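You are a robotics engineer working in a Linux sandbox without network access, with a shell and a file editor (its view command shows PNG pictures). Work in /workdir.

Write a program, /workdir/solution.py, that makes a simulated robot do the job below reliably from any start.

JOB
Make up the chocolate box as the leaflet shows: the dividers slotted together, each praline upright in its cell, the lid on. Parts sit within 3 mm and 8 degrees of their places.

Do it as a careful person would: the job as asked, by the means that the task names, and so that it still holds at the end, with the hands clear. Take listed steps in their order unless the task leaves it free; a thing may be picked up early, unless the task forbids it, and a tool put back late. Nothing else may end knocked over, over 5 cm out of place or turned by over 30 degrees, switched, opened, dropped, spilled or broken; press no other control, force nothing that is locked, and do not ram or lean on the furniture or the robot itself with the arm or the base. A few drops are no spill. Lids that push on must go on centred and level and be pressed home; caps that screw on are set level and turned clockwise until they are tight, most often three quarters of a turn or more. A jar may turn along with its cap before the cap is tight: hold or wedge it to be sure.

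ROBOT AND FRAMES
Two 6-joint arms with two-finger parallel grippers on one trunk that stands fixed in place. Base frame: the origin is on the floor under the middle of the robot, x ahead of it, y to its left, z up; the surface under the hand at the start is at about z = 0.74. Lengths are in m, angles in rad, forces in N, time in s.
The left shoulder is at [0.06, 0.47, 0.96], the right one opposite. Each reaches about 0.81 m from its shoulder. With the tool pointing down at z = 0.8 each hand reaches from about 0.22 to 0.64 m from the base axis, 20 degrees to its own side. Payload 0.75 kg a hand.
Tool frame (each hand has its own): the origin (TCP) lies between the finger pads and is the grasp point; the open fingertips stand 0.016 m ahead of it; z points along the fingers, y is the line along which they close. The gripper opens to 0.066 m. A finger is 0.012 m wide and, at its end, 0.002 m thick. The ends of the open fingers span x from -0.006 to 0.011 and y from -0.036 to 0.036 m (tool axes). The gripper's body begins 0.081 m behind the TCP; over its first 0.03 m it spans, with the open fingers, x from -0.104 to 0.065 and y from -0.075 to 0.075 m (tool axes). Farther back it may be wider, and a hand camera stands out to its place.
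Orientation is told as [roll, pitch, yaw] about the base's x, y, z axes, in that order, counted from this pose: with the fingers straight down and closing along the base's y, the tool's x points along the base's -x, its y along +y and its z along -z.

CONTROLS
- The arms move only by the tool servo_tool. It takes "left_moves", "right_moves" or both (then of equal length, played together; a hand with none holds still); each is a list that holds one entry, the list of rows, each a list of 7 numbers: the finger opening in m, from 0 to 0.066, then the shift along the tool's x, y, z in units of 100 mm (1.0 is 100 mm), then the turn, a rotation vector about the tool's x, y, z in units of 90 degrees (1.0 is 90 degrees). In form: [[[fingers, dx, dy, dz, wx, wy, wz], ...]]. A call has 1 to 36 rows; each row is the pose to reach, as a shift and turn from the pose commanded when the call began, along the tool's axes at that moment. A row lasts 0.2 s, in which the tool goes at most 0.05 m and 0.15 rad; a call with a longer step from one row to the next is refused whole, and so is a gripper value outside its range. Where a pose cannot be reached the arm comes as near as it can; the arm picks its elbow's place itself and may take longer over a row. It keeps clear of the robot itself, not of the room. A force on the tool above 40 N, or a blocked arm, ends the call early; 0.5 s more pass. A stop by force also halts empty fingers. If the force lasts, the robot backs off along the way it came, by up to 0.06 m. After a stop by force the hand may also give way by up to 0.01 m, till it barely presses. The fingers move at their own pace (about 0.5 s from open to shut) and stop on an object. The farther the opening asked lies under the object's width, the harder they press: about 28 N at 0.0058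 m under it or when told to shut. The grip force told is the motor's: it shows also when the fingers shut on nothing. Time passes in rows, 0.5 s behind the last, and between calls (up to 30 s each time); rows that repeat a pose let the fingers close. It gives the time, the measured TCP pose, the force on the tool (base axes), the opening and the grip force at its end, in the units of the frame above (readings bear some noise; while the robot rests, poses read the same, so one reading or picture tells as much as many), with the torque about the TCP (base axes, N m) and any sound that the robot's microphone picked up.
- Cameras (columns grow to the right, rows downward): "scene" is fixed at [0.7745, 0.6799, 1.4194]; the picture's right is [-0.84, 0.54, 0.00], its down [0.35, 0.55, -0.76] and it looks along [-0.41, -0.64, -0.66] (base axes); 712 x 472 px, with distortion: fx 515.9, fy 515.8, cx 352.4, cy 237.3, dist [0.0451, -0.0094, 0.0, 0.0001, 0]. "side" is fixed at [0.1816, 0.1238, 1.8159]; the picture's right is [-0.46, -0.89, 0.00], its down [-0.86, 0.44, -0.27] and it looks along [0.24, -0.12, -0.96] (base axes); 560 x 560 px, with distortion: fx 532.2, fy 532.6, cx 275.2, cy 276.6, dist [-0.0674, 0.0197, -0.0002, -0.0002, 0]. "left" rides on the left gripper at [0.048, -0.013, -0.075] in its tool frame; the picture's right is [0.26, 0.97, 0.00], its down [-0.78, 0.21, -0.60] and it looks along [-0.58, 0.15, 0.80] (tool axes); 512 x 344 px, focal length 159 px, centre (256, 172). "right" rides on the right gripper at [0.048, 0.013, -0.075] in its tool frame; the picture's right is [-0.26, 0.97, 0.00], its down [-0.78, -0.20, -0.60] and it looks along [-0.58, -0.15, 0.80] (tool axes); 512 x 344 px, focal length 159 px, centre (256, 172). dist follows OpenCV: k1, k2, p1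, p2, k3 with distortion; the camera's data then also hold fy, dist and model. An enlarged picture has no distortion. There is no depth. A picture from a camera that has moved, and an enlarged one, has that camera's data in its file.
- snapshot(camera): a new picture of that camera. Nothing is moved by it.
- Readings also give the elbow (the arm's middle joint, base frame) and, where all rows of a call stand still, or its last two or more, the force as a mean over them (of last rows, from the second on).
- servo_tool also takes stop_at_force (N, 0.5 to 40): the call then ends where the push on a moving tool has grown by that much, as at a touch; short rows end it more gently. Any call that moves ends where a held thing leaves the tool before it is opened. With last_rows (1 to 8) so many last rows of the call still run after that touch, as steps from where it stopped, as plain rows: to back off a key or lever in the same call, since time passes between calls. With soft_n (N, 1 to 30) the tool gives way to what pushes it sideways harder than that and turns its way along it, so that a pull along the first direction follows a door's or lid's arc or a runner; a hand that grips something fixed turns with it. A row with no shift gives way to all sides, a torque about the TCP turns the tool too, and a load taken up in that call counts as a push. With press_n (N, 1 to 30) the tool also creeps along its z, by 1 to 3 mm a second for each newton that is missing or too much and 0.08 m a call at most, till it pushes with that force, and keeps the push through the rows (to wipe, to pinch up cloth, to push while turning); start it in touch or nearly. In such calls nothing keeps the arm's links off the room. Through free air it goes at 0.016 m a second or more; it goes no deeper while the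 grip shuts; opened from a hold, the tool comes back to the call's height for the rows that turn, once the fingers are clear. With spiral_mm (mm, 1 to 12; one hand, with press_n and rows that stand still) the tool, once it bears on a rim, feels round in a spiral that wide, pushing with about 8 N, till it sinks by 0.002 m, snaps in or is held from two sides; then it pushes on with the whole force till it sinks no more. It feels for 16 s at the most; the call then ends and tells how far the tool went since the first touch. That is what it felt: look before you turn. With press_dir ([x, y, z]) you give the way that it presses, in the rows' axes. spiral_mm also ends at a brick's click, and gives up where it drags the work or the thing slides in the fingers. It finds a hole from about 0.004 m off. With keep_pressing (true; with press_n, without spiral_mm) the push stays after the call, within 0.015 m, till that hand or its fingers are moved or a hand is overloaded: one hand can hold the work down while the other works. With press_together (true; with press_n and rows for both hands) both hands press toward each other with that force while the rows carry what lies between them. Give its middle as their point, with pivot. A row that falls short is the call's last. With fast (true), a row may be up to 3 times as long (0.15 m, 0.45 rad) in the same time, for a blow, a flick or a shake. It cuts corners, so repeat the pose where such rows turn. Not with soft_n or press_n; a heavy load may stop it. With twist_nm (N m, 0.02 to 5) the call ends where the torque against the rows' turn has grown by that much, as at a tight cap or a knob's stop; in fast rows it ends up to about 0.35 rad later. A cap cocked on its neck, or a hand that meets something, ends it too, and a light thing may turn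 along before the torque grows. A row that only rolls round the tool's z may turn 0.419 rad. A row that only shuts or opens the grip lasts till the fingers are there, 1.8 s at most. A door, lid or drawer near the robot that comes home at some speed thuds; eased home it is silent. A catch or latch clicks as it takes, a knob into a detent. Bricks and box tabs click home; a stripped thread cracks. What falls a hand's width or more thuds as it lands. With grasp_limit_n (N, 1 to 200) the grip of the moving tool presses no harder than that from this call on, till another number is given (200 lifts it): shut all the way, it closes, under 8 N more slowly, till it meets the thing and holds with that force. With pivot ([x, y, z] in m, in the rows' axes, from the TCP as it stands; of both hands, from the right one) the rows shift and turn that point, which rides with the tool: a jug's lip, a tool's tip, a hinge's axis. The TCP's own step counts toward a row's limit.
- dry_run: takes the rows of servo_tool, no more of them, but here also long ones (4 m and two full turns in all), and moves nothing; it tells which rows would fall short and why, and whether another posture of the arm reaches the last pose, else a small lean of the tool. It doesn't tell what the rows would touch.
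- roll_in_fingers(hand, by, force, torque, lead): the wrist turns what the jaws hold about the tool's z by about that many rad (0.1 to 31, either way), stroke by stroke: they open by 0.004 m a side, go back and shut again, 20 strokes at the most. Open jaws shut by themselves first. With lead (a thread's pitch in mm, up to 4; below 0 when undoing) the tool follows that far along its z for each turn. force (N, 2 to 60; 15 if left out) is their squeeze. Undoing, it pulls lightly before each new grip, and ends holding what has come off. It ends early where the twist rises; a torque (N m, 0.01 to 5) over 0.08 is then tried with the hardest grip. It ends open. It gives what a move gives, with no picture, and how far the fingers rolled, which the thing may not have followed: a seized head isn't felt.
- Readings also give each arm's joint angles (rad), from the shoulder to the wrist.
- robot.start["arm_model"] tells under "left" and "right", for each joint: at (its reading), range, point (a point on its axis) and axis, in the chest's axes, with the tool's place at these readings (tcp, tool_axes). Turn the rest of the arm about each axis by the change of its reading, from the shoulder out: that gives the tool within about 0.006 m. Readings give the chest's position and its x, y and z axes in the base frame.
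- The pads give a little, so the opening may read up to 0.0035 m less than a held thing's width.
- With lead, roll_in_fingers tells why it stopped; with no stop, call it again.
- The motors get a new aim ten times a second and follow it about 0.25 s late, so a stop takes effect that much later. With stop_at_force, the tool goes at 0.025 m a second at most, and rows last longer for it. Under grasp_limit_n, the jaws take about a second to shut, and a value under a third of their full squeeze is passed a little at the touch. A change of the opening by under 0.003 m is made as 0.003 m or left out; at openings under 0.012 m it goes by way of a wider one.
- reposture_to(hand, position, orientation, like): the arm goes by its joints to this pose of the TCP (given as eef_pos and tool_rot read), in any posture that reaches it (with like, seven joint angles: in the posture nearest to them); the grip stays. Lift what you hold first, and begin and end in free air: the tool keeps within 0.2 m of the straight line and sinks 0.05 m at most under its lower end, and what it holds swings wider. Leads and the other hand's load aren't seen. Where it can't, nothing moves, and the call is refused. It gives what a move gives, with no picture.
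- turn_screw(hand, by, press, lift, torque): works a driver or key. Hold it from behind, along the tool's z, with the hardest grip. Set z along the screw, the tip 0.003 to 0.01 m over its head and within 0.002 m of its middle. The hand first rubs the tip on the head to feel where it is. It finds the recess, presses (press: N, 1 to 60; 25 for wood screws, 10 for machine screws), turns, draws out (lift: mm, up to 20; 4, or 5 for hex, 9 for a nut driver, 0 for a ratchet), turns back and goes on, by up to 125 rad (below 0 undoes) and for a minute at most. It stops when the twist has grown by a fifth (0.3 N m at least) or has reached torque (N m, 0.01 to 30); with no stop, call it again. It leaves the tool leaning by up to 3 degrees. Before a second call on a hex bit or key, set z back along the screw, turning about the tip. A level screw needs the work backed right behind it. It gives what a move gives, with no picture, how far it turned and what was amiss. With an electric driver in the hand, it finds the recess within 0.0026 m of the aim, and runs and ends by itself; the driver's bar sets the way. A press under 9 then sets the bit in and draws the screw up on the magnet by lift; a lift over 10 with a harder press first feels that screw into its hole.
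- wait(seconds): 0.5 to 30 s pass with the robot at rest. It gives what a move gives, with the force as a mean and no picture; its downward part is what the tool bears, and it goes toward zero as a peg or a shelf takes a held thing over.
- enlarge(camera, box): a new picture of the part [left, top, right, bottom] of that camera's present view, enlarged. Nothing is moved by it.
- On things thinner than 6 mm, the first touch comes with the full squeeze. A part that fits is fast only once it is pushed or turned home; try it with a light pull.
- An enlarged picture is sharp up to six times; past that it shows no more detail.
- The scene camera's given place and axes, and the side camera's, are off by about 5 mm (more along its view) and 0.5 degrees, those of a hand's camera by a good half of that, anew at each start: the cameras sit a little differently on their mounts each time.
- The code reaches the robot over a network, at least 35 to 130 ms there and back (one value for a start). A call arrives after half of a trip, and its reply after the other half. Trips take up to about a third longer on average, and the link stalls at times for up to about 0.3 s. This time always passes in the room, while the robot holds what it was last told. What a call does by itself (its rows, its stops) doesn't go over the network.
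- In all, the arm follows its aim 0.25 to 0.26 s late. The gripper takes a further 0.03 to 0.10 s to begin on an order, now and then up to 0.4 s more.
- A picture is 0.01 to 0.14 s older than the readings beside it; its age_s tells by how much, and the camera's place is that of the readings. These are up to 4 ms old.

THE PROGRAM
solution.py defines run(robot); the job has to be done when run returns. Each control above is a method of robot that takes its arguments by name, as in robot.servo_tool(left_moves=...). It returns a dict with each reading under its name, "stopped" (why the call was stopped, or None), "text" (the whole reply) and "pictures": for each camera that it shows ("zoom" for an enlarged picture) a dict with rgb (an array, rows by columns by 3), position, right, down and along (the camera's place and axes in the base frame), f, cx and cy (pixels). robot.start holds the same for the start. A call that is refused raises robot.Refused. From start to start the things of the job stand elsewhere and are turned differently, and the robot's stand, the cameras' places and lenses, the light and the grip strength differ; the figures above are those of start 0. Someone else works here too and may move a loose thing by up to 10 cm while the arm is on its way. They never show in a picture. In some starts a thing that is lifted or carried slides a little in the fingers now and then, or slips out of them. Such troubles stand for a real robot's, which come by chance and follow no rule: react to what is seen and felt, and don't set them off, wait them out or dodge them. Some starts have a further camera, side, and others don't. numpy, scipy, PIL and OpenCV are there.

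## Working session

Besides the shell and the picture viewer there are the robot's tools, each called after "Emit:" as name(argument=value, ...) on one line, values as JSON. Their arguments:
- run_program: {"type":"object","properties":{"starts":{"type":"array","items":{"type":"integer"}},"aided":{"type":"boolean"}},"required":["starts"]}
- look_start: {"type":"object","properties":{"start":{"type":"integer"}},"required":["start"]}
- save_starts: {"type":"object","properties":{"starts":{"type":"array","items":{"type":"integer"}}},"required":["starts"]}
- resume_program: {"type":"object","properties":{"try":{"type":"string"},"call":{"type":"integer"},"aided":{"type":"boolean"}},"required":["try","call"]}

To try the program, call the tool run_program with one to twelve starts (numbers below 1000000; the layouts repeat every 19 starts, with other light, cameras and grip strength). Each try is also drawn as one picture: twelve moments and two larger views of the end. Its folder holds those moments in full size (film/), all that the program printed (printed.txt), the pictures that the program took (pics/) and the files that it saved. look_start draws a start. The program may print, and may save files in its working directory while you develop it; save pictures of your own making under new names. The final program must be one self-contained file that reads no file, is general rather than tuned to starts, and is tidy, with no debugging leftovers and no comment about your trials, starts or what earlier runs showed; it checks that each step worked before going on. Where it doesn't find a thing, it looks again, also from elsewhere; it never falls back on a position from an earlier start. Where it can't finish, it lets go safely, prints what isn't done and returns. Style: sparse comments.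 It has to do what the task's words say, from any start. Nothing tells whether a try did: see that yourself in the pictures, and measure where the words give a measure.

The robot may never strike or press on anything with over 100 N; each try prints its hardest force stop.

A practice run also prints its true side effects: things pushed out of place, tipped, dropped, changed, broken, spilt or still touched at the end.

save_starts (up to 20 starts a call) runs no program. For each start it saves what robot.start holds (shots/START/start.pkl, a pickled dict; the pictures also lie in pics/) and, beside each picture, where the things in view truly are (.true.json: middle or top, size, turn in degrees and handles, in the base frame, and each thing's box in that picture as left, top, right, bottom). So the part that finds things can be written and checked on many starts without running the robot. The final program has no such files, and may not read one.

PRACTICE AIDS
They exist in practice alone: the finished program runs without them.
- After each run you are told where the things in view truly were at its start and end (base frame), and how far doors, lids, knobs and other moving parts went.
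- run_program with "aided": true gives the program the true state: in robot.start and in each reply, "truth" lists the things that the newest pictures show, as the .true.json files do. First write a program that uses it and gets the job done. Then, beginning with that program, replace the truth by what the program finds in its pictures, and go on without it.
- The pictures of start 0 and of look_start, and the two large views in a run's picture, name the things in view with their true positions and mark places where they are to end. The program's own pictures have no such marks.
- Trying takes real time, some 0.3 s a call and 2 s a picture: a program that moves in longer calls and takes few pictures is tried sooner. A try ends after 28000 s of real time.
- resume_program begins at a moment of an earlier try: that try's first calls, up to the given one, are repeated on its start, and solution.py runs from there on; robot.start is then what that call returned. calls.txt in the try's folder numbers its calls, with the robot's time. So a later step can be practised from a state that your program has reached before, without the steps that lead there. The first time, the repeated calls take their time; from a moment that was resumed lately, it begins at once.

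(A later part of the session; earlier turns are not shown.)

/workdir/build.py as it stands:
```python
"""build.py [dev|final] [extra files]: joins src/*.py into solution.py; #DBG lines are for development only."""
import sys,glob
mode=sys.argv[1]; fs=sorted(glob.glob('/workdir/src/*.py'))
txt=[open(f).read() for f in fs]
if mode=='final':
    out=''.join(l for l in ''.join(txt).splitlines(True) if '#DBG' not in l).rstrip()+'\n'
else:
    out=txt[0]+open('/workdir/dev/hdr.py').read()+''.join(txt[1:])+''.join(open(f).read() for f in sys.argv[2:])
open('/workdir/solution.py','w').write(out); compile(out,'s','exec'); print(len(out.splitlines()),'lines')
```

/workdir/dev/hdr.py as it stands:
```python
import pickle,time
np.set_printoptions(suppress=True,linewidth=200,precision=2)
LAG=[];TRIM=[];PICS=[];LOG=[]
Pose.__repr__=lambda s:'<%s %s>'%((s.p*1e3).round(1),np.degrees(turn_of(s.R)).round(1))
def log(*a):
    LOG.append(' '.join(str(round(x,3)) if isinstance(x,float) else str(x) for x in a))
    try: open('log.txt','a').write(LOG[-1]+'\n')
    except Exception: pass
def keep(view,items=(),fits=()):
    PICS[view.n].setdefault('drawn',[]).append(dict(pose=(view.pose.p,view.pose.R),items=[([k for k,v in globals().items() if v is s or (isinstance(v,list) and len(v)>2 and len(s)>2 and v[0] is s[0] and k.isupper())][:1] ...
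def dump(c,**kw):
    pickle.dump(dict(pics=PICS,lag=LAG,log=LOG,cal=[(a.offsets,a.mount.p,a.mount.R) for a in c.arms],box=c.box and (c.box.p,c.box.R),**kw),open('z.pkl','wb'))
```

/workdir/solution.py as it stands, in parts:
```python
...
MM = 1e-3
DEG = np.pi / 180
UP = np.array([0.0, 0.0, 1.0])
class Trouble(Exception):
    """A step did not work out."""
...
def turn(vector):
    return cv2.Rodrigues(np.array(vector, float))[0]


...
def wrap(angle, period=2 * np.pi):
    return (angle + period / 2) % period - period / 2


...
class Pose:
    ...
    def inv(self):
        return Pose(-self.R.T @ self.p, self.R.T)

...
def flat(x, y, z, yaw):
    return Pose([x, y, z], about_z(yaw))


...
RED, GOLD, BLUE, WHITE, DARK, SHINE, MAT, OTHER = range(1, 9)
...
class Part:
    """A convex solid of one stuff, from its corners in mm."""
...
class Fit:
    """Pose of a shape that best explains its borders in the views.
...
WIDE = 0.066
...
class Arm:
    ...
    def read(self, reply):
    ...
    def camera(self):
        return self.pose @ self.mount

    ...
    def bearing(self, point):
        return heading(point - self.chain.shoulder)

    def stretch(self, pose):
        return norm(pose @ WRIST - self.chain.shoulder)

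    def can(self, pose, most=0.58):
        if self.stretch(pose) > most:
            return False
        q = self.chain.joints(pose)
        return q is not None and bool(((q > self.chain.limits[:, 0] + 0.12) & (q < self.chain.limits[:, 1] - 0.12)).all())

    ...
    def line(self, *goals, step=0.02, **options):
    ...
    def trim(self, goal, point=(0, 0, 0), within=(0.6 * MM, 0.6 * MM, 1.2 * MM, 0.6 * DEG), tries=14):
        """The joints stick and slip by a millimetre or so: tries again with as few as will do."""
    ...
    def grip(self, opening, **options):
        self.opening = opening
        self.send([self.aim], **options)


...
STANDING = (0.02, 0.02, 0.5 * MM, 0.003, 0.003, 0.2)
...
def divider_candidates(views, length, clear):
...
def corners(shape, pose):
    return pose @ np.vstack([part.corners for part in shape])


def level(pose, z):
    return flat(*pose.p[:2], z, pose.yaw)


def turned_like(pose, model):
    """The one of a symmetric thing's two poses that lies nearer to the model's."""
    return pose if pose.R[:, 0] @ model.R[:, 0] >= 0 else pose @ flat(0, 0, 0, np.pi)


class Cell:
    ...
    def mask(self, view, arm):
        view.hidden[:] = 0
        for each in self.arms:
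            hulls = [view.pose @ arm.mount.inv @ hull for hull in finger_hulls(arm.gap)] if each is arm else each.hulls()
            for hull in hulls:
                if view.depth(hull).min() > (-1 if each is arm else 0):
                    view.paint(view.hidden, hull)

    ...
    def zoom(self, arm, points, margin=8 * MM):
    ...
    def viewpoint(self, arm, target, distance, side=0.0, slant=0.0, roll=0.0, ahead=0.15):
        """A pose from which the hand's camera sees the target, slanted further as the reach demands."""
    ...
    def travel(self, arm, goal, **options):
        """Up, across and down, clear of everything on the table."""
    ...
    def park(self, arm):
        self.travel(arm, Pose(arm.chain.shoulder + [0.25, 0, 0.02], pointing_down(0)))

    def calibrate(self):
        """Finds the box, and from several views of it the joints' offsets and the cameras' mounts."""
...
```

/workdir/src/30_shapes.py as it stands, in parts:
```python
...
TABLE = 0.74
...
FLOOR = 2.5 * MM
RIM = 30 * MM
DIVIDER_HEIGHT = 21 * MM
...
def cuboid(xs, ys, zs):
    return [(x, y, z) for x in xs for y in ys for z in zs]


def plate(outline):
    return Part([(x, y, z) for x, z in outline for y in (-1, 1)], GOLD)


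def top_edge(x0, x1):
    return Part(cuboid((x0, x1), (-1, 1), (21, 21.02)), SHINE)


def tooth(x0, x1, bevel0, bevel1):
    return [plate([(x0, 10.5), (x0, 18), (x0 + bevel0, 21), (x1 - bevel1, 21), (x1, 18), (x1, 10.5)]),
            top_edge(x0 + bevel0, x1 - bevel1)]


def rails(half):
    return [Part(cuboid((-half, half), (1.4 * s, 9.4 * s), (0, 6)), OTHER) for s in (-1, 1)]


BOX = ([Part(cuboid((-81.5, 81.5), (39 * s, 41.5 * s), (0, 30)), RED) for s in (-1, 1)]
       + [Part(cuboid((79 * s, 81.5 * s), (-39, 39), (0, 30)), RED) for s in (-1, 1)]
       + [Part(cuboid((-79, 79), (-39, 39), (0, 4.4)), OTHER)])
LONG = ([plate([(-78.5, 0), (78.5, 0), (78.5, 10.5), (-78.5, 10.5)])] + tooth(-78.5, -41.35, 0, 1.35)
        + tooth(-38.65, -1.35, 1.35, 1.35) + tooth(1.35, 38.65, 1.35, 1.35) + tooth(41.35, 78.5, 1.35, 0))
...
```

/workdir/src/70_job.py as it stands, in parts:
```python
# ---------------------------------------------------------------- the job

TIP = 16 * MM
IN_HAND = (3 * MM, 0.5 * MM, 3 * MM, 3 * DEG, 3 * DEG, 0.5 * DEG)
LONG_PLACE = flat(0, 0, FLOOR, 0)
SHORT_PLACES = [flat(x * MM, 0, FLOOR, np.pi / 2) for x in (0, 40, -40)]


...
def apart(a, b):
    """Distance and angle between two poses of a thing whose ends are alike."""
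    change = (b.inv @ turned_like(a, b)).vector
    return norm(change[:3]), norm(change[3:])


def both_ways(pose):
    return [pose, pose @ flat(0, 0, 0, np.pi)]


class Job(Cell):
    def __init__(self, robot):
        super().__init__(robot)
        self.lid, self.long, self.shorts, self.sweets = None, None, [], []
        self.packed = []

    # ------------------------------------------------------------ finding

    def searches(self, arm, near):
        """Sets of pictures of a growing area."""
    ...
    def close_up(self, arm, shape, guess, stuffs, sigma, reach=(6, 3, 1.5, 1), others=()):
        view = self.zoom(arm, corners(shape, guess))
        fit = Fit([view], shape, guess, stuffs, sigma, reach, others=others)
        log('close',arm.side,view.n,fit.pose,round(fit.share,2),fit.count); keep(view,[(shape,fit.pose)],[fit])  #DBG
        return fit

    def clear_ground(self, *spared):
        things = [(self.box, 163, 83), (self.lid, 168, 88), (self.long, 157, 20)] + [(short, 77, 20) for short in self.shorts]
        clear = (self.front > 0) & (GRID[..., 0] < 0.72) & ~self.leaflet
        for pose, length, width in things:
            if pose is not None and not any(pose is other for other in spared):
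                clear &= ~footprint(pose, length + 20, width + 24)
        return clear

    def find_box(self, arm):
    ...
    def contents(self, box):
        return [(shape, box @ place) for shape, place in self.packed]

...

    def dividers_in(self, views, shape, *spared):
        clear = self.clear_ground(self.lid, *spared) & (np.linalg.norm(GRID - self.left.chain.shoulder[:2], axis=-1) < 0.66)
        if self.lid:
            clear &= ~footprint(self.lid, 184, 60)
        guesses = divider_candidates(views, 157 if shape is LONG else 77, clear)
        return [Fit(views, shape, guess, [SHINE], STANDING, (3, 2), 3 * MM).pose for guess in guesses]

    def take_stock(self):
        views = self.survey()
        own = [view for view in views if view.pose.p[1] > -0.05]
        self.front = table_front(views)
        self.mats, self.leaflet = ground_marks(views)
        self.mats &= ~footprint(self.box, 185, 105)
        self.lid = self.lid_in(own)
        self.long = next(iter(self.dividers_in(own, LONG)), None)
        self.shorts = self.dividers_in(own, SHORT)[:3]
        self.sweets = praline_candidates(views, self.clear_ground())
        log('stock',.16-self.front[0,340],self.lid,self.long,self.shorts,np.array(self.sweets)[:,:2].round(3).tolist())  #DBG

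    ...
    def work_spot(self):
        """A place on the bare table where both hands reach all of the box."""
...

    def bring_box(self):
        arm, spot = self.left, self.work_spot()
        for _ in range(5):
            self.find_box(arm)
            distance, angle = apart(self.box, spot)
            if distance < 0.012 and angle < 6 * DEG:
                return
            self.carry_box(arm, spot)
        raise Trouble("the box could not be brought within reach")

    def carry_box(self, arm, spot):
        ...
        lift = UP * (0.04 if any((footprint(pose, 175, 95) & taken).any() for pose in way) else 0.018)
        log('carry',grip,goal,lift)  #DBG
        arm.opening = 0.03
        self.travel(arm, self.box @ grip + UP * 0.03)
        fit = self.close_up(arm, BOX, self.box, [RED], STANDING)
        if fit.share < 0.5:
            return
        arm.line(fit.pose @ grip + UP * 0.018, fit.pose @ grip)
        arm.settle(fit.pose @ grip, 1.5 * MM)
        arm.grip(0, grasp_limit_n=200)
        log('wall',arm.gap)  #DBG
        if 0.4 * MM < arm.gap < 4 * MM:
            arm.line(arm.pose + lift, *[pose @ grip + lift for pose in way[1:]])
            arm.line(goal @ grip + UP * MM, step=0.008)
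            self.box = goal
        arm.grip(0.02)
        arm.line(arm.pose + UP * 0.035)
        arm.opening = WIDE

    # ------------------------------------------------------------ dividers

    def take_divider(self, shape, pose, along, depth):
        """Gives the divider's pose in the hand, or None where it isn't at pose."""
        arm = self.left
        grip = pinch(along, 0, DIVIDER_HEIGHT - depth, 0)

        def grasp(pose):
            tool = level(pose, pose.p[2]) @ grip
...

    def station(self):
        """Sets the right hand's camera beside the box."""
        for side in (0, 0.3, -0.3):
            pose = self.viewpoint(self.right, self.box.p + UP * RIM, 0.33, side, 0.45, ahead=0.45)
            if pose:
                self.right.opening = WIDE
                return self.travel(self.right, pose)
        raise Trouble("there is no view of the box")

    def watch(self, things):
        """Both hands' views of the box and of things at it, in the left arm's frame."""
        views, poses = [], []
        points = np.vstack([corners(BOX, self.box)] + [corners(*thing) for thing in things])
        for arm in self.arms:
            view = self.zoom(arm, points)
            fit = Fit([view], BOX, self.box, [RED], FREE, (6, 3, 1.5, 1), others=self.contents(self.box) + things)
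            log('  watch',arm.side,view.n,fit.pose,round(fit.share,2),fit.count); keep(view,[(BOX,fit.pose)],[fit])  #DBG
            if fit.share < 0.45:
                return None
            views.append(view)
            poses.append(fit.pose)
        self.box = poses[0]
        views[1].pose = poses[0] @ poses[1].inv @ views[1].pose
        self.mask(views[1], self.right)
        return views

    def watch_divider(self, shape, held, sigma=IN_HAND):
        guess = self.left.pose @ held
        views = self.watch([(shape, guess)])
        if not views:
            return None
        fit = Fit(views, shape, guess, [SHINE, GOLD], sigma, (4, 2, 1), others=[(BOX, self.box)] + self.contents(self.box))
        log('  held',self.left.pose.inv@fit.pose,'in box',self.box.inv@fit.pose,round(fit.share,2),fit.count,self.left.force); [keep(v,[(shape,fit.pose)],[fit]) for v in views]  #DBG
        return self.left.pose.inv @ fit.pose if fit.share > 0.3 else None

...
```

View /workdir/start0/pics/000_scene.png

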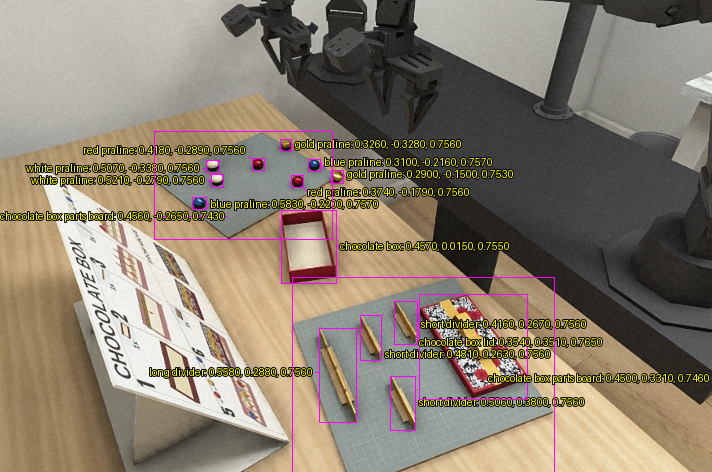

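```bash
cd /workdir; cp -r src src_v1; python3 - <<'E'
s=open('src/70_job.py').read()
i=s.index('    # ------------------------------------------------------------ dividers')
s=s[:i]+'''    def station(self):
        """Sets the right hand's camera beside the box."""
        for side in (0, 0.3, -0.3):
            pose = self.viewpoint(self.right, self.box.p + UP * RIM, 0.33, side, 0.45, ahead=0.45)
            if pose:
                self.right.opening = WIDE
                return self.travel(self.right, pose)
        raise Trouble("there is no view of the box")

    def watch(self, things=()):
        """Both hands' views of the box and of things at it, in the left arm's frame; None if the box is gone."""
        views, poses = [], []
        points = np.vstack([corners(BOX, self.box)] + [corners(*thing) for thing in things])
        for arm in self.arms:
            view = self.zoom(arm, points)
            fit = Fit([view], BOX, level(self.box, TABLE), [RED], LEVEL, (8, 4, 2, 1), others=self.contents(self.box) + list(things))
            log('  watch',arm.side,view.n,fit.pose,round(fit.share,2),fit.count); keep(view,[(BOX,fit.pose)],[fit])  #DBG
            if fit.share < 0.45:
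                return None
            views.append(view)
            poses.append(fit.pose)
        self.box = poses[0]
        views[1].pose = poses[0] @ poses[1].inv @ views[1].pose
        self.mask(views[1], self.right)
        return views

    def recover_box(self):
        """Finds the box with the right hand and sets it back, while the left one waits aside."""
        self.park(self.left)
        self.bring_box(self.right)
        self.station()


'''
s=s.replace('''# ---------------------------------------------------------------- the job

TIP = 16 * MM
IN_HAND = (3 * MM, 0.5 * MM, 3 * MM, 3 * DEG, 3 * DEG, 0.5 * DEG)
LONG_PLACE = flat(0, 0, FLOOR, 0)
SHORT_PLACES = [flat(x * MM, 0, FLOOR, np.pi / 2) for x in (0, 40, -40)]
''','''# ---------------------------------------------------------------- what stands where; the box

TIP = 16 * MM
LEVEL = (0.02, 0.02, 0.7 * MM, 0.3 * DEG, 0.3 * DEG, 0.2)
''').replace('class Job(Cell):','class Table(Cell):')
s=s.replace("self.lid, self.long, self.shorts, self.sweets = None, None, [], []\n        self.packed = []","self.lid, self.dividers, self.sweets, self.packed = None, {LONG: [], SHORT: []}, [], []")
s=s.replace("things = [(self.box, 163, 83), (self.lid, 168, 88), (self.long, 157, 20)] + [(short, 77, 20) for short in self.shorts]",
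 "things = [(self.box, 163, 83), (self.lid, 168, 88)]\n        things += [(pose, kind.length, 20) for kind, poses in self.dividers.items() for pose in poses]")
s=s.replace('''    def dividers_in(self, views, shape, *spared):
        clear = self.clear_ground(self.lid, *spared) &''','''    def dividers_in(self, views, kind):
        self.dividers[kind] = []
        clear = self.clear_ground(self.lid) &''')
s=s.replace('''        guesses = divider_candidates(views, 157 if shape is LONG else 77, clear)
        return [Fit(views, shape, guess, [SHINE], STANDING, (3, 2), 3 * MM).pose for guess in guesses]''','''        guesses = divider_candidates(views, kind.length, clear)[:1 if kind is LONG else 3]
        self.dividers[kind] = [Fit(views, kind, guess, [SHINE], STANDING, (3, 2), 3 * MM).pose for guess in guesses]''')
s=s.replace('''        self.long = next(iter(self.dividers_in(own, LONG)), None)
        self.shorts = self.dividers_in(own, SHORT)[:3]
''','''        self.dividers_in(own, LONG)
        self.dividers_in(own, SHORT)
''').replace("self.lid,self.long,self.shorts,np","self.lid,list(self.dividers.values()),np").replace('dividers_in','find_dividers')
s=s.replace('''    def bring_box(self):
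        arm, spot = self.left, self.work_spot()
        for _ in range(5):
            self.find_box(arm)
            distance, angle = apart(self.box, spot)
''','''    def bring_box(self, arm):
        for _ in range(5):
            self.find_box(arm)
            distance, angle = apart(self.box, self.spot)
''').replace("self.carry_box(arm, spot)","self.carry_box(arm, self.spot)").replace("arm.settle(fit.pose @ grip, 1.5 * MM)","arm.trim(fit.pose @ grip, within=(2, 2, 2))")
s=s.replace("        log('stock',","        self.spot = self.work_spot()\n        log('stock',")
open('src/70_table.py','w').write(s)
import os; os.remove('src/70_job.py')

s=open('src/30_shapes.py').read()
s=s.replace('''def rails(half):
    return [Part(cuboid((-half, half), (1.4 * s, 9.4 * s), (0, 6)), OTHER) for s in (-1, 1)]
''','''class Divider:
    """A kind of divider: its solids, its holder's, where it is pinched (mm) and how far askew it enters the box."""

    def __init__(self, parts, length, holder, along, depth, skew):
        self.parts, self.length, self.along, self.depth, self.skew = parts, length, along * MM, depth * MM, skew * DEG
        self.holder = [Part(cuboid((-holder, holder), (1.4 * s, 9.4 * s), (0, 6)), OTHER) for s in (-1, 1)]

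    def __iter__(self):
        return iter(self.parts)
''')
i=s.index('LONG = ('); j=s.index('LID = (')
s=s[:i]+'''LONG = Divider([plate([(-78.5, 0), (78.5, 0), (78.5, 10.5), (-78.5, 10.5)])] + tooth(-78.5, -41.35, 0, 1.35)
               + tooth(-38.65, -1.35, 1.35, 1.35) + tooth(1.35, 38.65, 1.35, 1.35) + tooth(41.35, 78.5, 1.35, 0),
               length=157, holder=47, along=-20, depth=9, skew=15)
SHORT = Divider([plate([(-38.5, 10.5), (38.5, 10.5), (38.5, 21), (-38.5, 21)]), top_edge(-38.5, 38.5)]
                + [plate([(38.5 * s, 0), (2.7 * s, 0), (1.35 * s, 3), (1.35 * s, 10.5), (38.5 * s, 10.5)]) for s in (-1, 1)],
                length=77, holder=24, along=12, depth=7, skew=20)
'''+s[j:]
open('src/30_shapes.py','w').write(s)
E
cat > src/75_dividers.py <<'E'
# ---------------------------------------------------------------- dividers

LONG_PLACE = flat(0, 0, FLOOR, 0)
SHORT_PLACES = [flat(x * MM, 0, FLOOR, np.pi / 2) for x in (0, 40, -40)]
IN_HAND = (4 * MM, 0.5 * MM, 4 * MM, 2 * DEG, 4 * DEG, 0.5 * DEG)
KNOWN_IN_HAND = (1 * MM, 0.4 * MM, 0.7 * MM, 1 * DEG, 0.7 * DEG, 0.4 * DEG)
IN_BOX = (1 * MM, 3 * MM, 3 * MM, 4 * DEG, 2 * DEG, 3 * DEG)
ENTRY = RIM - FLOOR


class DividerStep:
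    """The left hand sets one divider, watched by the right hand's camera."""

    def __init__(self, table, kind, place):
        self.table, self.arm, self.kind, self.place = table, table.left, kind, place
        self.held = None

    def run(self):
        for _ in range(5):
            if self.fetch() and self.enter() and self.seat() and self.correct():
                self.table.packed.append((self.kind, self.place))
                return
        raise Trouble("a divider could not be set")

    def grasp(self, pose):
        arm = self.arm
        tool = level(pose, pose.p[2]) @ pinch(self.kind.along, 0, DIVIDER_HEIGHT - self.kind.depth, 0)
        lean = np.clip((arm.stretch(tool) - 0.58) / 0.2, 0, 0.07)
        R = turn(np.cross(tool.p - arm.chain.shoulder, UP) / arm.stretch(tool) * lean)
        return Pose(tool @ [0, 0, TIP], R @ tool.R) @ Pose([0, 0, -TIP])

    def handy(self, pose):
        """The way round in which the hand best reaches it."""
        ways = [way for way in both_ways(pose) if self.arm.can(self.grasp(way) + UP * 0.04, 0.6)]
        if not ways:
            raise Trouble("a divider is out of reach")
        return min(ways, key=lambda way: abs(wrap(way.yaw - self.arm.bearing(way.p))))

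    def pinch(self, pose):
        arm, goal = self.arm, self.grasp(pose)
        arm.opening = 0.016
        arm.line(goal + UP * 0.012, goal, step=0.006)
        arm.trim(goal, (0, 0, TIP), (0.8, 0.8, 1.2), 8)
        arm.grip(0, grasp_limit_n=200)
        self.held = Pose((arm.pose.inv @ pose).p * [1, 0, 1], goal.R.T @ level(pose, 0).R)
        log('pinched',arm.gap,arm.pose.inv@pose)  #DBG
        return self.holds()

    def holds(self):
        return 0.3 * MM < self.arm.gap < 3 * MM

    def let_go(self):
        arm = self.arm
        arm.grip(0.014)
        arm.line(arm.pose + UP * 0.016, step=0.006)
        arm.opening = 0.045
        arm.line(arm.pose + UP * 0.03)

    def fetch(self):
        table, arm, kind = self.table, self.arm, self.kind
        if not table.dividers[kind]:
            self.search(arm.chain.shoulder * [1, 1, 0] + [0.38, -0.15, TABLE])
        pose = self.handy(table.dividers[kind].pop())
        arm.opening = 0.03
        table.travel(arm, self.grasp(pose) + UP * 0.045)
        for reach in ((10, 5, 2, 1), (3, 1.5, 1)):
            sigma = STANDING if reach[0] > 3 else (1.5 * MM, 2 * MM, 0.7 * MM, 2 * DEG, 0.1 * DEG, 1.5 * DEG)
            fit = table.close_up(arm, [*kind, *kind.holder], pose, [SHINE, GOLD], sigma, reach)
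            if fit.share < 0.35:
                self.search(pose.p)
                return False
            pose = fit.pose
            arm.line(self.grasp(pose) + UP * 0.018, step=0.01)
        if self.pinch(pose):
            arm.line(arm.pose + UP * 0.012, step=0.006)
        if not self.holds():
            self.let_go()
            self.search(pose.p)
        return self.holds()

    def search(self, near):
        self.arm.opening = WIDE
        for views in self.table.searches(self.arm, near):
            self.table.find_dividers(views, self.kind)
            if self.table.dividers[self.kind]:
                return self.table.station()
        raise Trouble("a divider is not found")

    def tool(self, height, askew=0):
        return self.table.box @ self.place @ flat(0, 0, height, askew * self.kind.skew) @ self.held.inv

    def fit(self, views, guess, sigma, reach):
        table = self.table
        others = [(BOX, table.box)] + [(kind, table.box @ place) for kind, place in table.packed if place is not self.place]
        fit = Fit(views, self.kind, guess, [SHINE, GOLD], sigma, reach, others=others)
        log('  fit: hand',self.arm.pose.inv@fit.pose,'place',(table.box@self.place).inv@turned_like(fit.pose,table.box@self.place),round(fit.share,2),fit.count,self.arm.force); [keep(v,[(self.kind,fit.pose)],[fit]) for v in views]  #DBG
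        return fit

    def measure(self, sigma, reach):
        """Measures the box and the divider in the hand; tells whether the box is where it was."""
        guess = self.arm.pose @ self.held
        views = self.table.watch([(self.kind, guess)])
        if views:
            fit = self.fit(views, guess, sigma, reach)
            if fit.share > 0.3:
                self.held = self.arm.pose.inv @ fit.pose
        return bool(views)

    def choose_way(self):
        table, arm, best = self.table, self.arm, None
        for self.place in both_ways(self.place):
            tool = self.tool(0)
            cost = arm.stretch(tool) + 0.02 * tool.R[:, 0] @ (table.box.p - table.right.camera.p)
            if all(arm.can(self.tool(0.04, askew), 0.595) for askew in (0, 1)) and (best is None or cost < best[0]):
                best = cost, self.place
        if best is None:
            raise Trouble("the box is out of reach")
        self.place = best[1]

    def aim(self, height, askew, within):
        self.arm.line(self.tool(height, askew), step=0.004)
        self.arm.trim(self.tool(height, askew), self.held @ [0, 0, DIVIDER_HEIGHT / 2], within)

    def enter(self):
        """Lowers the divider askew between the walls and turns it straight there."""
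        table, arm = self.table, self.arm
        for _ in range(3):
            self.choose_way()
            table.travel(arm, self.tool(ENTRY + 0.012, 1))
            if not self.holds():
                return False
            if self.measure(IN_HAND, (8, 4, 2, 1)):
                break
            table.recover_box()
        else:
            raise Trouble("the box is not seen")
        self.aim(ENTRY + 0.004, 1, (1.5, 1.5, 1.5))
        self.measure(IN_HAND, (3, 1.5, 1))
        height = 0.005 if self.kind is LONG else ENTRY - 0.0035
        self.aim(ENTRY + 0.002, 1, (1, 1, 1.5))
        self.aim(height, 1, (0.8, 0.8, 1))
        self.aim(height, 0, (0.8, 0.8, 1.5))
        return self.holds()

    def seat(self):
        """Lowers it to the floor, a short one through the slots, and lets go."""
        arm = self.arm
        above = 0.003 if self.kind is LONG else 0.013
        for attempt in range(4):
            arm.line(self.tool(above), step=0.004)
            self.measure(KNOWN_IN_HAND, (2, 1))
            self.aim(above, 0, (0.6, 0.6, 1.5))
            arm.line(self.tool(0), step=0.003)
            miss = (self.table.box @ self.place).inv @ arm.pose @ self.held
            log('  seat',attempt,miss,arm.force)  #DBG
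            if not self.holds() or miss.p[2] < 0.006 and (self.kind is SHORT or abs(miss.p[1]) < 0.8 * MM):
                break
        self.let_go()
        return True

    def inspect(self):
        """Where the divider stands, from its place."""
        table = self.table
        views = table.watch([(self.kind, table.box @ self.place)])
        if not views:
            table.recover_box()
            table.travel(self.arm, self.grasp(self.handy(table.box @ self.place)) + UP * 0.046)
            views = table.watch([(self.kind, table.box @ self.place)])
        place = table.box @ self.place
        fits = [self.fit(views or [], place + UP * height, IN_BOX, (4, 2, 1)) for height in (0, 0.005, 0.01)]
        fit = max(fits, key=lambda f: f.count)
        return place.inv @ fit.pose if fit.share > 0.35 else None

    def correct(self):
        for attempt in range(4):
            miss = self.inspect()
            if miss is None:
                raise Trouble("a divider has fallen")
            aside = max(abs((miss @ [x, 0, 0.01])[1]) for x in (-0.04, 0.04))
            log(' CHECK',self.kind.length,miss,round(aside*1e3,1))  #DBG
            if aside < (1.2 if self.kind is LONG else 2.5) * MM and miss.p[2] < 1.6 * MM and miss.tilt < 6 * DEG:
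                return True
            if attempt < 3:
                pose = self.handy(self.table.box @ self.place @ miss)
                self.place = turned_like(self.place, self.table.box.inv @ pose)
                self.table.travel(self.arm, self.grasp(pose) + UP * 0.03)
                if self.pinch(pose):
                    self.seat()
                else:
                    self.let_go()
        raise Trouble("a divider does not sit in its place")


E
cat > dev/x2.py <<'E'
def run(robot):
    import traceback
    c=Table(robot)
    try:
        c.tag='cal'; c.calibrate()
        c.tag='survey'; c.take_stock()
        c.tag='box'; c.bring_box(c.left); c.park(c.left); c.station()
        c.tag='long'; DividerStep(c,LONG,LONG_PLACE).run()
        for p in SHORT_PLACES:
            c.tag='short'; log('SHORT'); DividerStep(c,SHORT,p).run()
        c.park(c.left); c.park(c.right)
    except Exception: log(traceback.format_exc()); print(traceback.format_exc()[-200:])
    finally: dump(c)
E
python3 - <<'E'
s=open('/workdir/dev/hdr.py').read()
i=s.index('def keep'); j=s.index('def dump')
s=s[:i]+'''def _name(s):
    s=list(s)
    return [k for k,v in globals().items() if k.isupper() and (isinstance(v,list) or hasattr(v,'parts')) and k not in('PICS','LOG') and len(list(v))>1 and list(v)[0] is s[0]][:1]
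def keep(view,items=(),fits=()):
    PICS[view.n].setdefault('drawn',[]).append(dict(pose=(view.pose.p,view.pose.R),items=[(_name(s),p.p,p.R) for s,p in items],marks=[e for f in fits for v,P,e,n in getattr(f,'marks',[]) if v is view]))
'''+s[j:]
open('/workdir/dev/hdr.py','w').write(s)
E
python3 build.py dev dev/x2.py; python3 -m pyflakes solution.py 2>/dev/null | head; python3 -c "import solution"
```

```text
1311 lines
```

Emit:
run_program(starts=[19,23,25,31,39,40], aided=true)

```text
start 19: the program ran to its end; ended at 389 s after 327 calls; force stops 0; side effects: none; picture: runs/015_start19/film.png
truly, at the start (base frame, m): chocolate box middle [0.457, 0.015, 0.755], turned -112.0 degrees; long divider middle [0.558, 0.287, 0.756], turned -102.0 degrees; short divider middle [0.507, 0.38, 0.756], turned -102.0 degrees; short divider middle [0.482, 0.263, 0.756], turned -102.0 degrees; short divider middle [0.416, 0.267, 0.756], turned -102.0 degrees; red praline middle [0.374, -0.179, 0.756], turned -118.0 degrees; gold praline middle [0.29, -0.151, 0.753], turned -178.0 degrees; blue praline middle [0.31, -0.217, 0.757], turned -153.0 degrees; white praline middle [0.507, -0.338, 0.756], turned 77.0 degrees; blue praline middle [0.583, -0.221, 0.757], turned -34.0 degrees; white praline middle [0.521, -0.279, 0.756], turned 93.0 degrees; gold praline middle [0.326, -0.328, 0.756], turned 179.0 degrees; red praline middle [0.418, -0.289, 0.756], turned 136.0 degrees; chocolate box lid middle [0.354, 0.351, 0.765], turned -102.0 degrees; chocolate box parts board middle [0.456, -0.265, 0.743], turned -77.0 degrees; chocolate box parts board middle [0.45, 0.331, 0.746], turned -102.0 degrees
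truly, at the end (base frame, m): chocolate box middle [0.31, 0.043, 0.755], turned -89.0 degrees; long divider middle [0.311, 0.042, 0.753], turned -89.0 degrees; short divider middle [0.31, 0.043, 0.754], turned 1.0 degrees; short divider middle [0.31, 0.083, 0.754], turned -180.0 degrees; short divider middle [0.311, 0.002, 0.753], turned -179.0 degrees; red praline middle [0.374, -0.179, 0.756], turned -118.0 degrees; gold praline middle [0.29, -0.151, 0.753], turned -178.0 degrees; blue praline middle [0.31, -0.217, 0.757], turned -153.0 degrees; white praline middle [0.507, -0.338, 0.756], turned 77.0 degrees; blue praline middle [0.583, -0.221, 0.757], turned -34.0 degrees; white praline middle [0.521, -0.279, 0.756], turned 93.0 degrees; gold praline middle [0.326, -0.328, 0.756], turned 179.0 degrees; red praline middle [0.418, -0.289, 0.756], turned 136.0 degrees; chocolate box lid middle [0.354, 0.351, 0.765], turned -102.0 degrees; chocolate box parts board middle [0.45, 0.331, 0.746], turned -102.0 degrees; chocolate box parts board middle [0.456, -0.265, 0.743], turned -77.0 degrees

start 23: the program ran to its end; ended at 352 s after 323 calls; force stops 0; side effects: none; picture: runs/015_start23/film.png
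truly, at the start (base frame, m): chocolate box middle [0.498, 0.15, 0.755], turned 138.0 degrees; long divider middle [0.539, 0.391, 0.756], turned -93.0 degrees; short divider middle [0.473, 0.474, 0.756], turned -93.0 degrees; short divider middle [0.467, 0.354, 0.756], turned -93.0 degrees; short divider middle [0.402, 0.348, 0.756], turned -93.0 degrees; red praline middle [0.33, -0.011, 0.756], turned 171.0 degrees; gold praline middle [0.404, -0.213, 0.756], turned -50.0 degrees; blue praline middle [0.594, -0.226, 0.757], turned 154.0 degrees; white praline middle [0.414, -0.277, 0.756], turned -54.0 degrees; blue praline middle [0.459, -0.21, 0.757], turned -151.0 degrees; white praline middle [0.39, -0.005, 0.756], turned 64.0 degrees; gold praline middle [0.595, -0.165, 0.756], turned 29.0 degrees; red praline middle [0.544, -0.14, 0.756], turned 108.0 degrees; chocolate box lid middle [0.363, 0.488, 0.765], turned -29.0 degrees; chocolate box parts board middle [0.459, -0.148, 0.743], turned -97.0 degrees; chocolate box parts board middle [0.425, 0.417, 0.746], turned -93.0 degrees
truly, at the end (base frame, m): chocolate box middle [0.387, 0.098, 0.755], turned 150.0 degrees; long divider middle [0.388, 0.1, 0.744], turned -29.0 degrees; short divider middle [0.386, 0.112, 0.759], turned -115.0 degrees; short divider middle [0.468, 0.355, 0.756], turned -93.0 degrees; short divider middle [0.403, 0.348, 0.756], turned -93.0 degrees; red praline middle [0.33, -0.011, 0.756], turned 171.0 degrees; gold praline middle [0.404, -0.213, 0.756], turned -50.0 degrees; blue praline middle [0.594, -0.226, 0.757], turned 154.0 degrees; white praline middle [0.414, -0.277, 0.756], turned -54.0 degrees; blue praline middle [0.459, -0.21, 0.757], turned -151.0 degrees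; white praline middle [0.39, -0.005, 0.756], turned 64.0 degrees; gold praline middle [0.595, -0.165, 0.756], turned 29.0 degrees; red praline middle [0.544, -0.14, 0.756], turned 108.0 degrees; chocolate box lid middle [0.364, 0.488, 0.765], turned -28.0 degrees; chocolate box parts board middle [0.459, -0.148, 0.743], turned -97.0 degrees; chocolate box parts board middle [0.427, 0.417, 0.746], turned -93.0 degrees

                                                         ~~~~~~~~~~~~^^
  File "solution.py", line 1283, in correct
    raise Trouble("a divider has fallen")
<run_path>.Trouble: a divider has fallen

start 25: the program ran to its end; ended at 389 s after 335 calls; force stops 0; side effects: none; picture: runs/015_start25/film.png
truly, at the start (base frame, m): chocolate box middle [0.502, 0.14, 0.755], turned -114.0 degrees; long divider middle [0.613, 0.37, 0.756], turned -90.0 degrees; short divider middle [0.543, 0.45, 0.756], turned -90.0 degrees; short divider middle [0.543, 0.33, 0.756], turned -90.0 degrees; short divider middle [0.478, 0.32, 0.756], turned -90.0 degrees; red praline middle [0.537, -0.17, 0.756], turned 89.0 degrees; gold praline middle [0.356, -0.039, 0.753], turned -109.0 degrees; blue praline middle [0.339, -0.269, 0.755], turned 108.0 degrees; white praline middle [0.6, -0.213, 0.756], turned -158.0 degrees; blue praline middle [0.362, -0.186, 0.757], turned -68.0 degrees; white praline middle [0.46, -0.158, 0.756], turned -105.0 degrees; gold praline middle [0.659, -0.154, 0.753], turned 170.0 degrees; red praline middle [0.483, -0.337, 0.754], turned -6.0 degrees; chocolate box lid middle [0.399, 0.379, 0.765], turned 91.0 degrees; chocolate box parts board middle [0.498, -0.19, 0.743], turned -90.0 degrees
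truly, at the end (base frame, m): chocolate box middle [0.408, 0.072, 0.755], turned -33.0 degrees; long divider middle [0.408, 0.072, 0.753], turned -33.0 degrees; short divider middle [0.408, 0.071, 0.754], turned 57.0 degrees; short divider middle [0.374, 0.093, 0.753], turned 56.0 degrees; short divider middle [0.441, 0.05, 0.753], turned 57.0 degrees; red praline middle [0.537, -0.17, 0.756], turned 89.0 degrees; gold praline middle [0.356, -0.039, 0.753], turned -109.0 degrees; blue praline middle [0.339, -0.269, 0.755], turned 108.0 degrees; white praline middle [0.6, -0.213, 0.756], turned -158.0 degrees; blue praline middle [0.362, -0.186, 0.757], turned -68.0 degrees; white praline middle [0.46, -0.158, 0.756], turned -105.0 degrees; gold praline middle [0.659, -0.154, 0.753], turned 170.0 degrees; red praline middle [0.483, -0.337, 0.754], turned -6.0 degrees; chocolate box lid middle [0.398, 0.379, 0.765], turned 91.0 degrees; chocolate box parts board middle [0.497, 0.39, 0.746], turned -90.0 degrees; chocolate box parts board middle [0.498, -0.19, 0.743], turned -90.0 degrees

start 31: the program ran to its end; ended at 299 s after 254 calls; force stops 0; side effects: none; picture: runs/015_start31/film.png
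truly, at the start (base frame, m): chocolate box middle [0.456, 0.142, 0.755], turned 141.0 degrees; long divider middle [0.567, 0.371, 0.756], turned -90.0 degrees; short divider middle [0.497, 0.452, 0.756], turned -90.0 degrees; short divider middle [0.497, 0.332, 0.756], turned -90.0 degrees; short divider middle [0.431, 0.322, 0.756], turned -90.0 degrees; red praline middle [0.39, -0.164, 0.756], turned 112.0 degrees; gold praline middle [0.607, -0.147, 0.752], turned 84.0 degrees; blue praline middle [0.508, -0.042, 0.757], turned 135.0 degrees; white praline middle [0.409, -0.325, 0.752], turned -66.0 degrees; blue praline middle [0.394, -0.087, 0.757], turned -176.0 degrees; white praline middle [0.548, -0.233, 0.756], turned 88.0 degrees; gold praline middle [0.481, -0.282, 0.756], turned 4.0 degrees; red praline middle [0.531, -0.087, 0.756], turned 53.0 degrees; chocolate box lid middle [0.354, 0.393, 0.765], turned -90.0 degrees; chocolate box parts board middle [0.436, -0.155, 0.743], turned -92.0 degrees; chocolate box parts board middle [0.452, 0.392, 0.746], turned -90.0 degrees
truly, at the end (base frame, m): chocolate box middle [0.361, 0.071, 0.755], turned 150.0 degrees; long divider middle [0.362, 0.07, 0.754], turned -29.0 degrees; short divider middle [0.362, 0.071, 0.753], turned 60.0 degrees; short divider middle [0.494, 0.332, 0.756], turned -90.0 degrees; short divider middle [0.429, 0.322, 0.756], turned -90.0 degrees; red praline middle [0.39, -0.164, 0.756], turned 112.0 degrees; gold praline middle [0.607, -0.147, 0.752], turned 84.0 degrees; blue praline middle [0.508, -0.042, 0.757], turned 135.0 degrees; white praline middle [0.409, -0.325, 0.752], turned -66.0 degrees; blue praline middle [0.394, -0.087, 0.757], turned -176.0 degrees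; white praline middle [0.548, -0.233, 0.756], turned 88.0 degrees; gold praline middle [0.481, -0.282, 0.756], turned 4.0 degrees; red praline middle [0.531, -0.087, 0.756], turned 53.0 degrees; chocolate box lid middle [0.351, 0.393, 0.765], turned -90.0 degrees; chocolate box parts board middle [0.436, -0.155, 0.743], turned -92.0 degrees; chocolate box parts board middle [0.449, 0.392, 0.746], turned -90.0 degrees
                            ~~~~~~~~~~~~^^
  File "solution.py", line 1296, in correct
    raise Trouble("a divider does not sit in its place")
<run_path>.Trouble: a divider does not sit in its place

start 39: the program ran to its end; ended at 373 s after 319 calls; force stops 0; side effects: none; picture: runs/015_start39/film.png
truly, at the start (base frame, m): chocolate box middle [0.522, 0.037, 0.755], turned 97.0 degrees; long divider middle [0.62, 0.272, 0.756], turned -90.0 degrees; short divider middle [0.55, 0.352, 0.756], turned -90.0 degrees; short divider middle [0.551, 0.232, 0.756], turned -90.0 degrees; short divider middle [0.486, 0.222, 0.756], turned -90.0 degrees; red praline middle [0.489, -0.145, 0.75], turned 105.0 degrees; gold praline middle [0.549, -0.206, 0.756], turned -149.0 degrees; blue praline middle [0.435, -0.294, 0.757], turned 80.0 degrees; white praline middle [0.358, -0.25, 0.756], turned 101.0 degrees; blue praline middle [0.5, -0.248, 0.757], turned 15.0 degrees; white praline middle [0.557, -0.425, 0.756], turned 144.0 degrees; gold praline middle [0.415, -0.351, 0.756], turned 154.0 degrees; red praline middle [0.41, -0.233, 0.756], turned 51.0 degrees; chocolate box lid middle [0.424, 0.406, 0.765], turned -96.0 degrees; chocolate box parts board middle [0.505, 0.292, 0.746], turned -90.0 degrees; chocolate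 box parts board middle [0.507, -0.302, 0.743], turned -89.0 degrees
truly, at the end (base frame, m): chocolate box middle [0.364, 0.052, 0.755], turned 89.0 degrees; long divider middle [0.363, 0.052, 0.753], turned -91.0 degrees; short divider middle [0.363, 0.013, 0.754], turned 180.0 degrees; short divider middle [0.364, 0.093, 0.754], turned 179.0 degrees; short divider middle [0.364, 0.053, 0.754], turned 180.0 degrees; red praline middle [0.489, -0.145, 0.75], turned 105.0 degrees; gold praline middle [0.549, -0.206, 0.756], turned -149.0 degrees; blue praline middle [0.435, -0.294, 0.757], turned 80.0 degrees; white praline middle [0.358, -0.25, 0.756], turned 101.0 degrees; blue praline middle [0.5, -0.248, 0.757], turned 15.0 degrees; white praline middle [0.557, -0.425, 0.756], turned 144.0 degrees; gold praline middle [0.415, -0.351, 0.756], turned 154.0 degrees; red praline middle [0.41, -0.233, 0.756], turned 51.0 degrees; chocolate box lid middle [0.425, 0.406, 0.765], turned -96.0 degrees; chocolate box parts board middle [0.507, -0.302, 0.743], turned -89.0 degrees; chocolate box parts board middle [0.507, 0.291, 0.746], turned -90.0 degrees

start 40: the program ran to its end; ended at 337 s after 283 calls; force stops 0; side effects: none; picture: runs/015_start40/film.png
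truly, at the start (base frame, m): chocolate box middle [0.465, 0.044, 0.755], turned -91.0 degrees; long divider middle [0.55, 0.292, 0.756], turned -90.0 degrees; short divider middle [0.48, 0.373, 0.756], turned -90.0 degrees; short divider middle [0.479, 0.253, 0.756], turned -90.0 degrees; short divider middle [0.414, 0.243, 0.756], turned -90.0 degrees; red praline middle [0.318, -0.335, 0.756], turned 123.0 degrees; gold praline middle [0.449, -0.388, 0.753], turned -113.0 degrees; blue praline middle [0.52, -0.281, 0.757], turned -40.0 degrees; white praline middle [0.332, -0.274, 0.756], turned 103.0 degrees; blue praline middle [0.396, -0.355, 0.757], turned -33.0 degrees; white praline middle [0.313, -0.232, 0.756], turned -174.0 degrees; gold praline middle [0.435, -0.196, 0.756], turned -34.0 degrees; red praline middle [0.586, -0.277, 0.756], turned 94.0 degrees; chocolate box lid middle [0.312, 0.249, 0.764], turned 93.0 degrees; chocolate box parts board middle [0.448, -0.24, 0.743], turned -90.0 degrees; chocolate box parts board middle [0.435, 0.313, 0.746], turned -90.0 degrees
truly, at the end (base frame, m): chocolate box middle [0.307, 0.034, 0.755], turned -90.0 degrees; long divider middle [0.307, 0.035, 0.753], turned -90.0 degrees; short divider middle [0.307, 0.034, 0.753], turned 180.0 degrees; short divider middle [0.307, -0.005, 0.753], turned -180.0 degrees; short divider middle [0.307, 0.074, 0.754], turned -180.0 degrees; red praline middle [0.318, -0.335, 0.756], turned 123.0 degrees; gold praline middle [0.449, -0.388, 0.753], turned -113.0 degrees; blue praline middle [0.52, -0.281, 0.757], turned -40.0 degrees; white praline middle [0.332, -0.274, 0.756], turned 103.0 degrees; blue praline middle [0.396, -0.355, 0.757], turned -33.0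 degrees; white praline middle [0.313, -0.232, 0.756], turned -174.0 degrees; gold praline middle [0.435, -0.196, 0.756], turned -34.0 degrees; red praline middle [0.586, -0.277, 0.756], turned 94.0 degrees; chocolate box lid middle [0.306, 0.249, 0.764], turned 93.0 degrees; chocolate box parts board middle [0.429, 0.313, 0.746], turned -90.0 degrees; chocolate box parts board middle [0.448, -0.24, 0.743], turned -90.0 degrees
```

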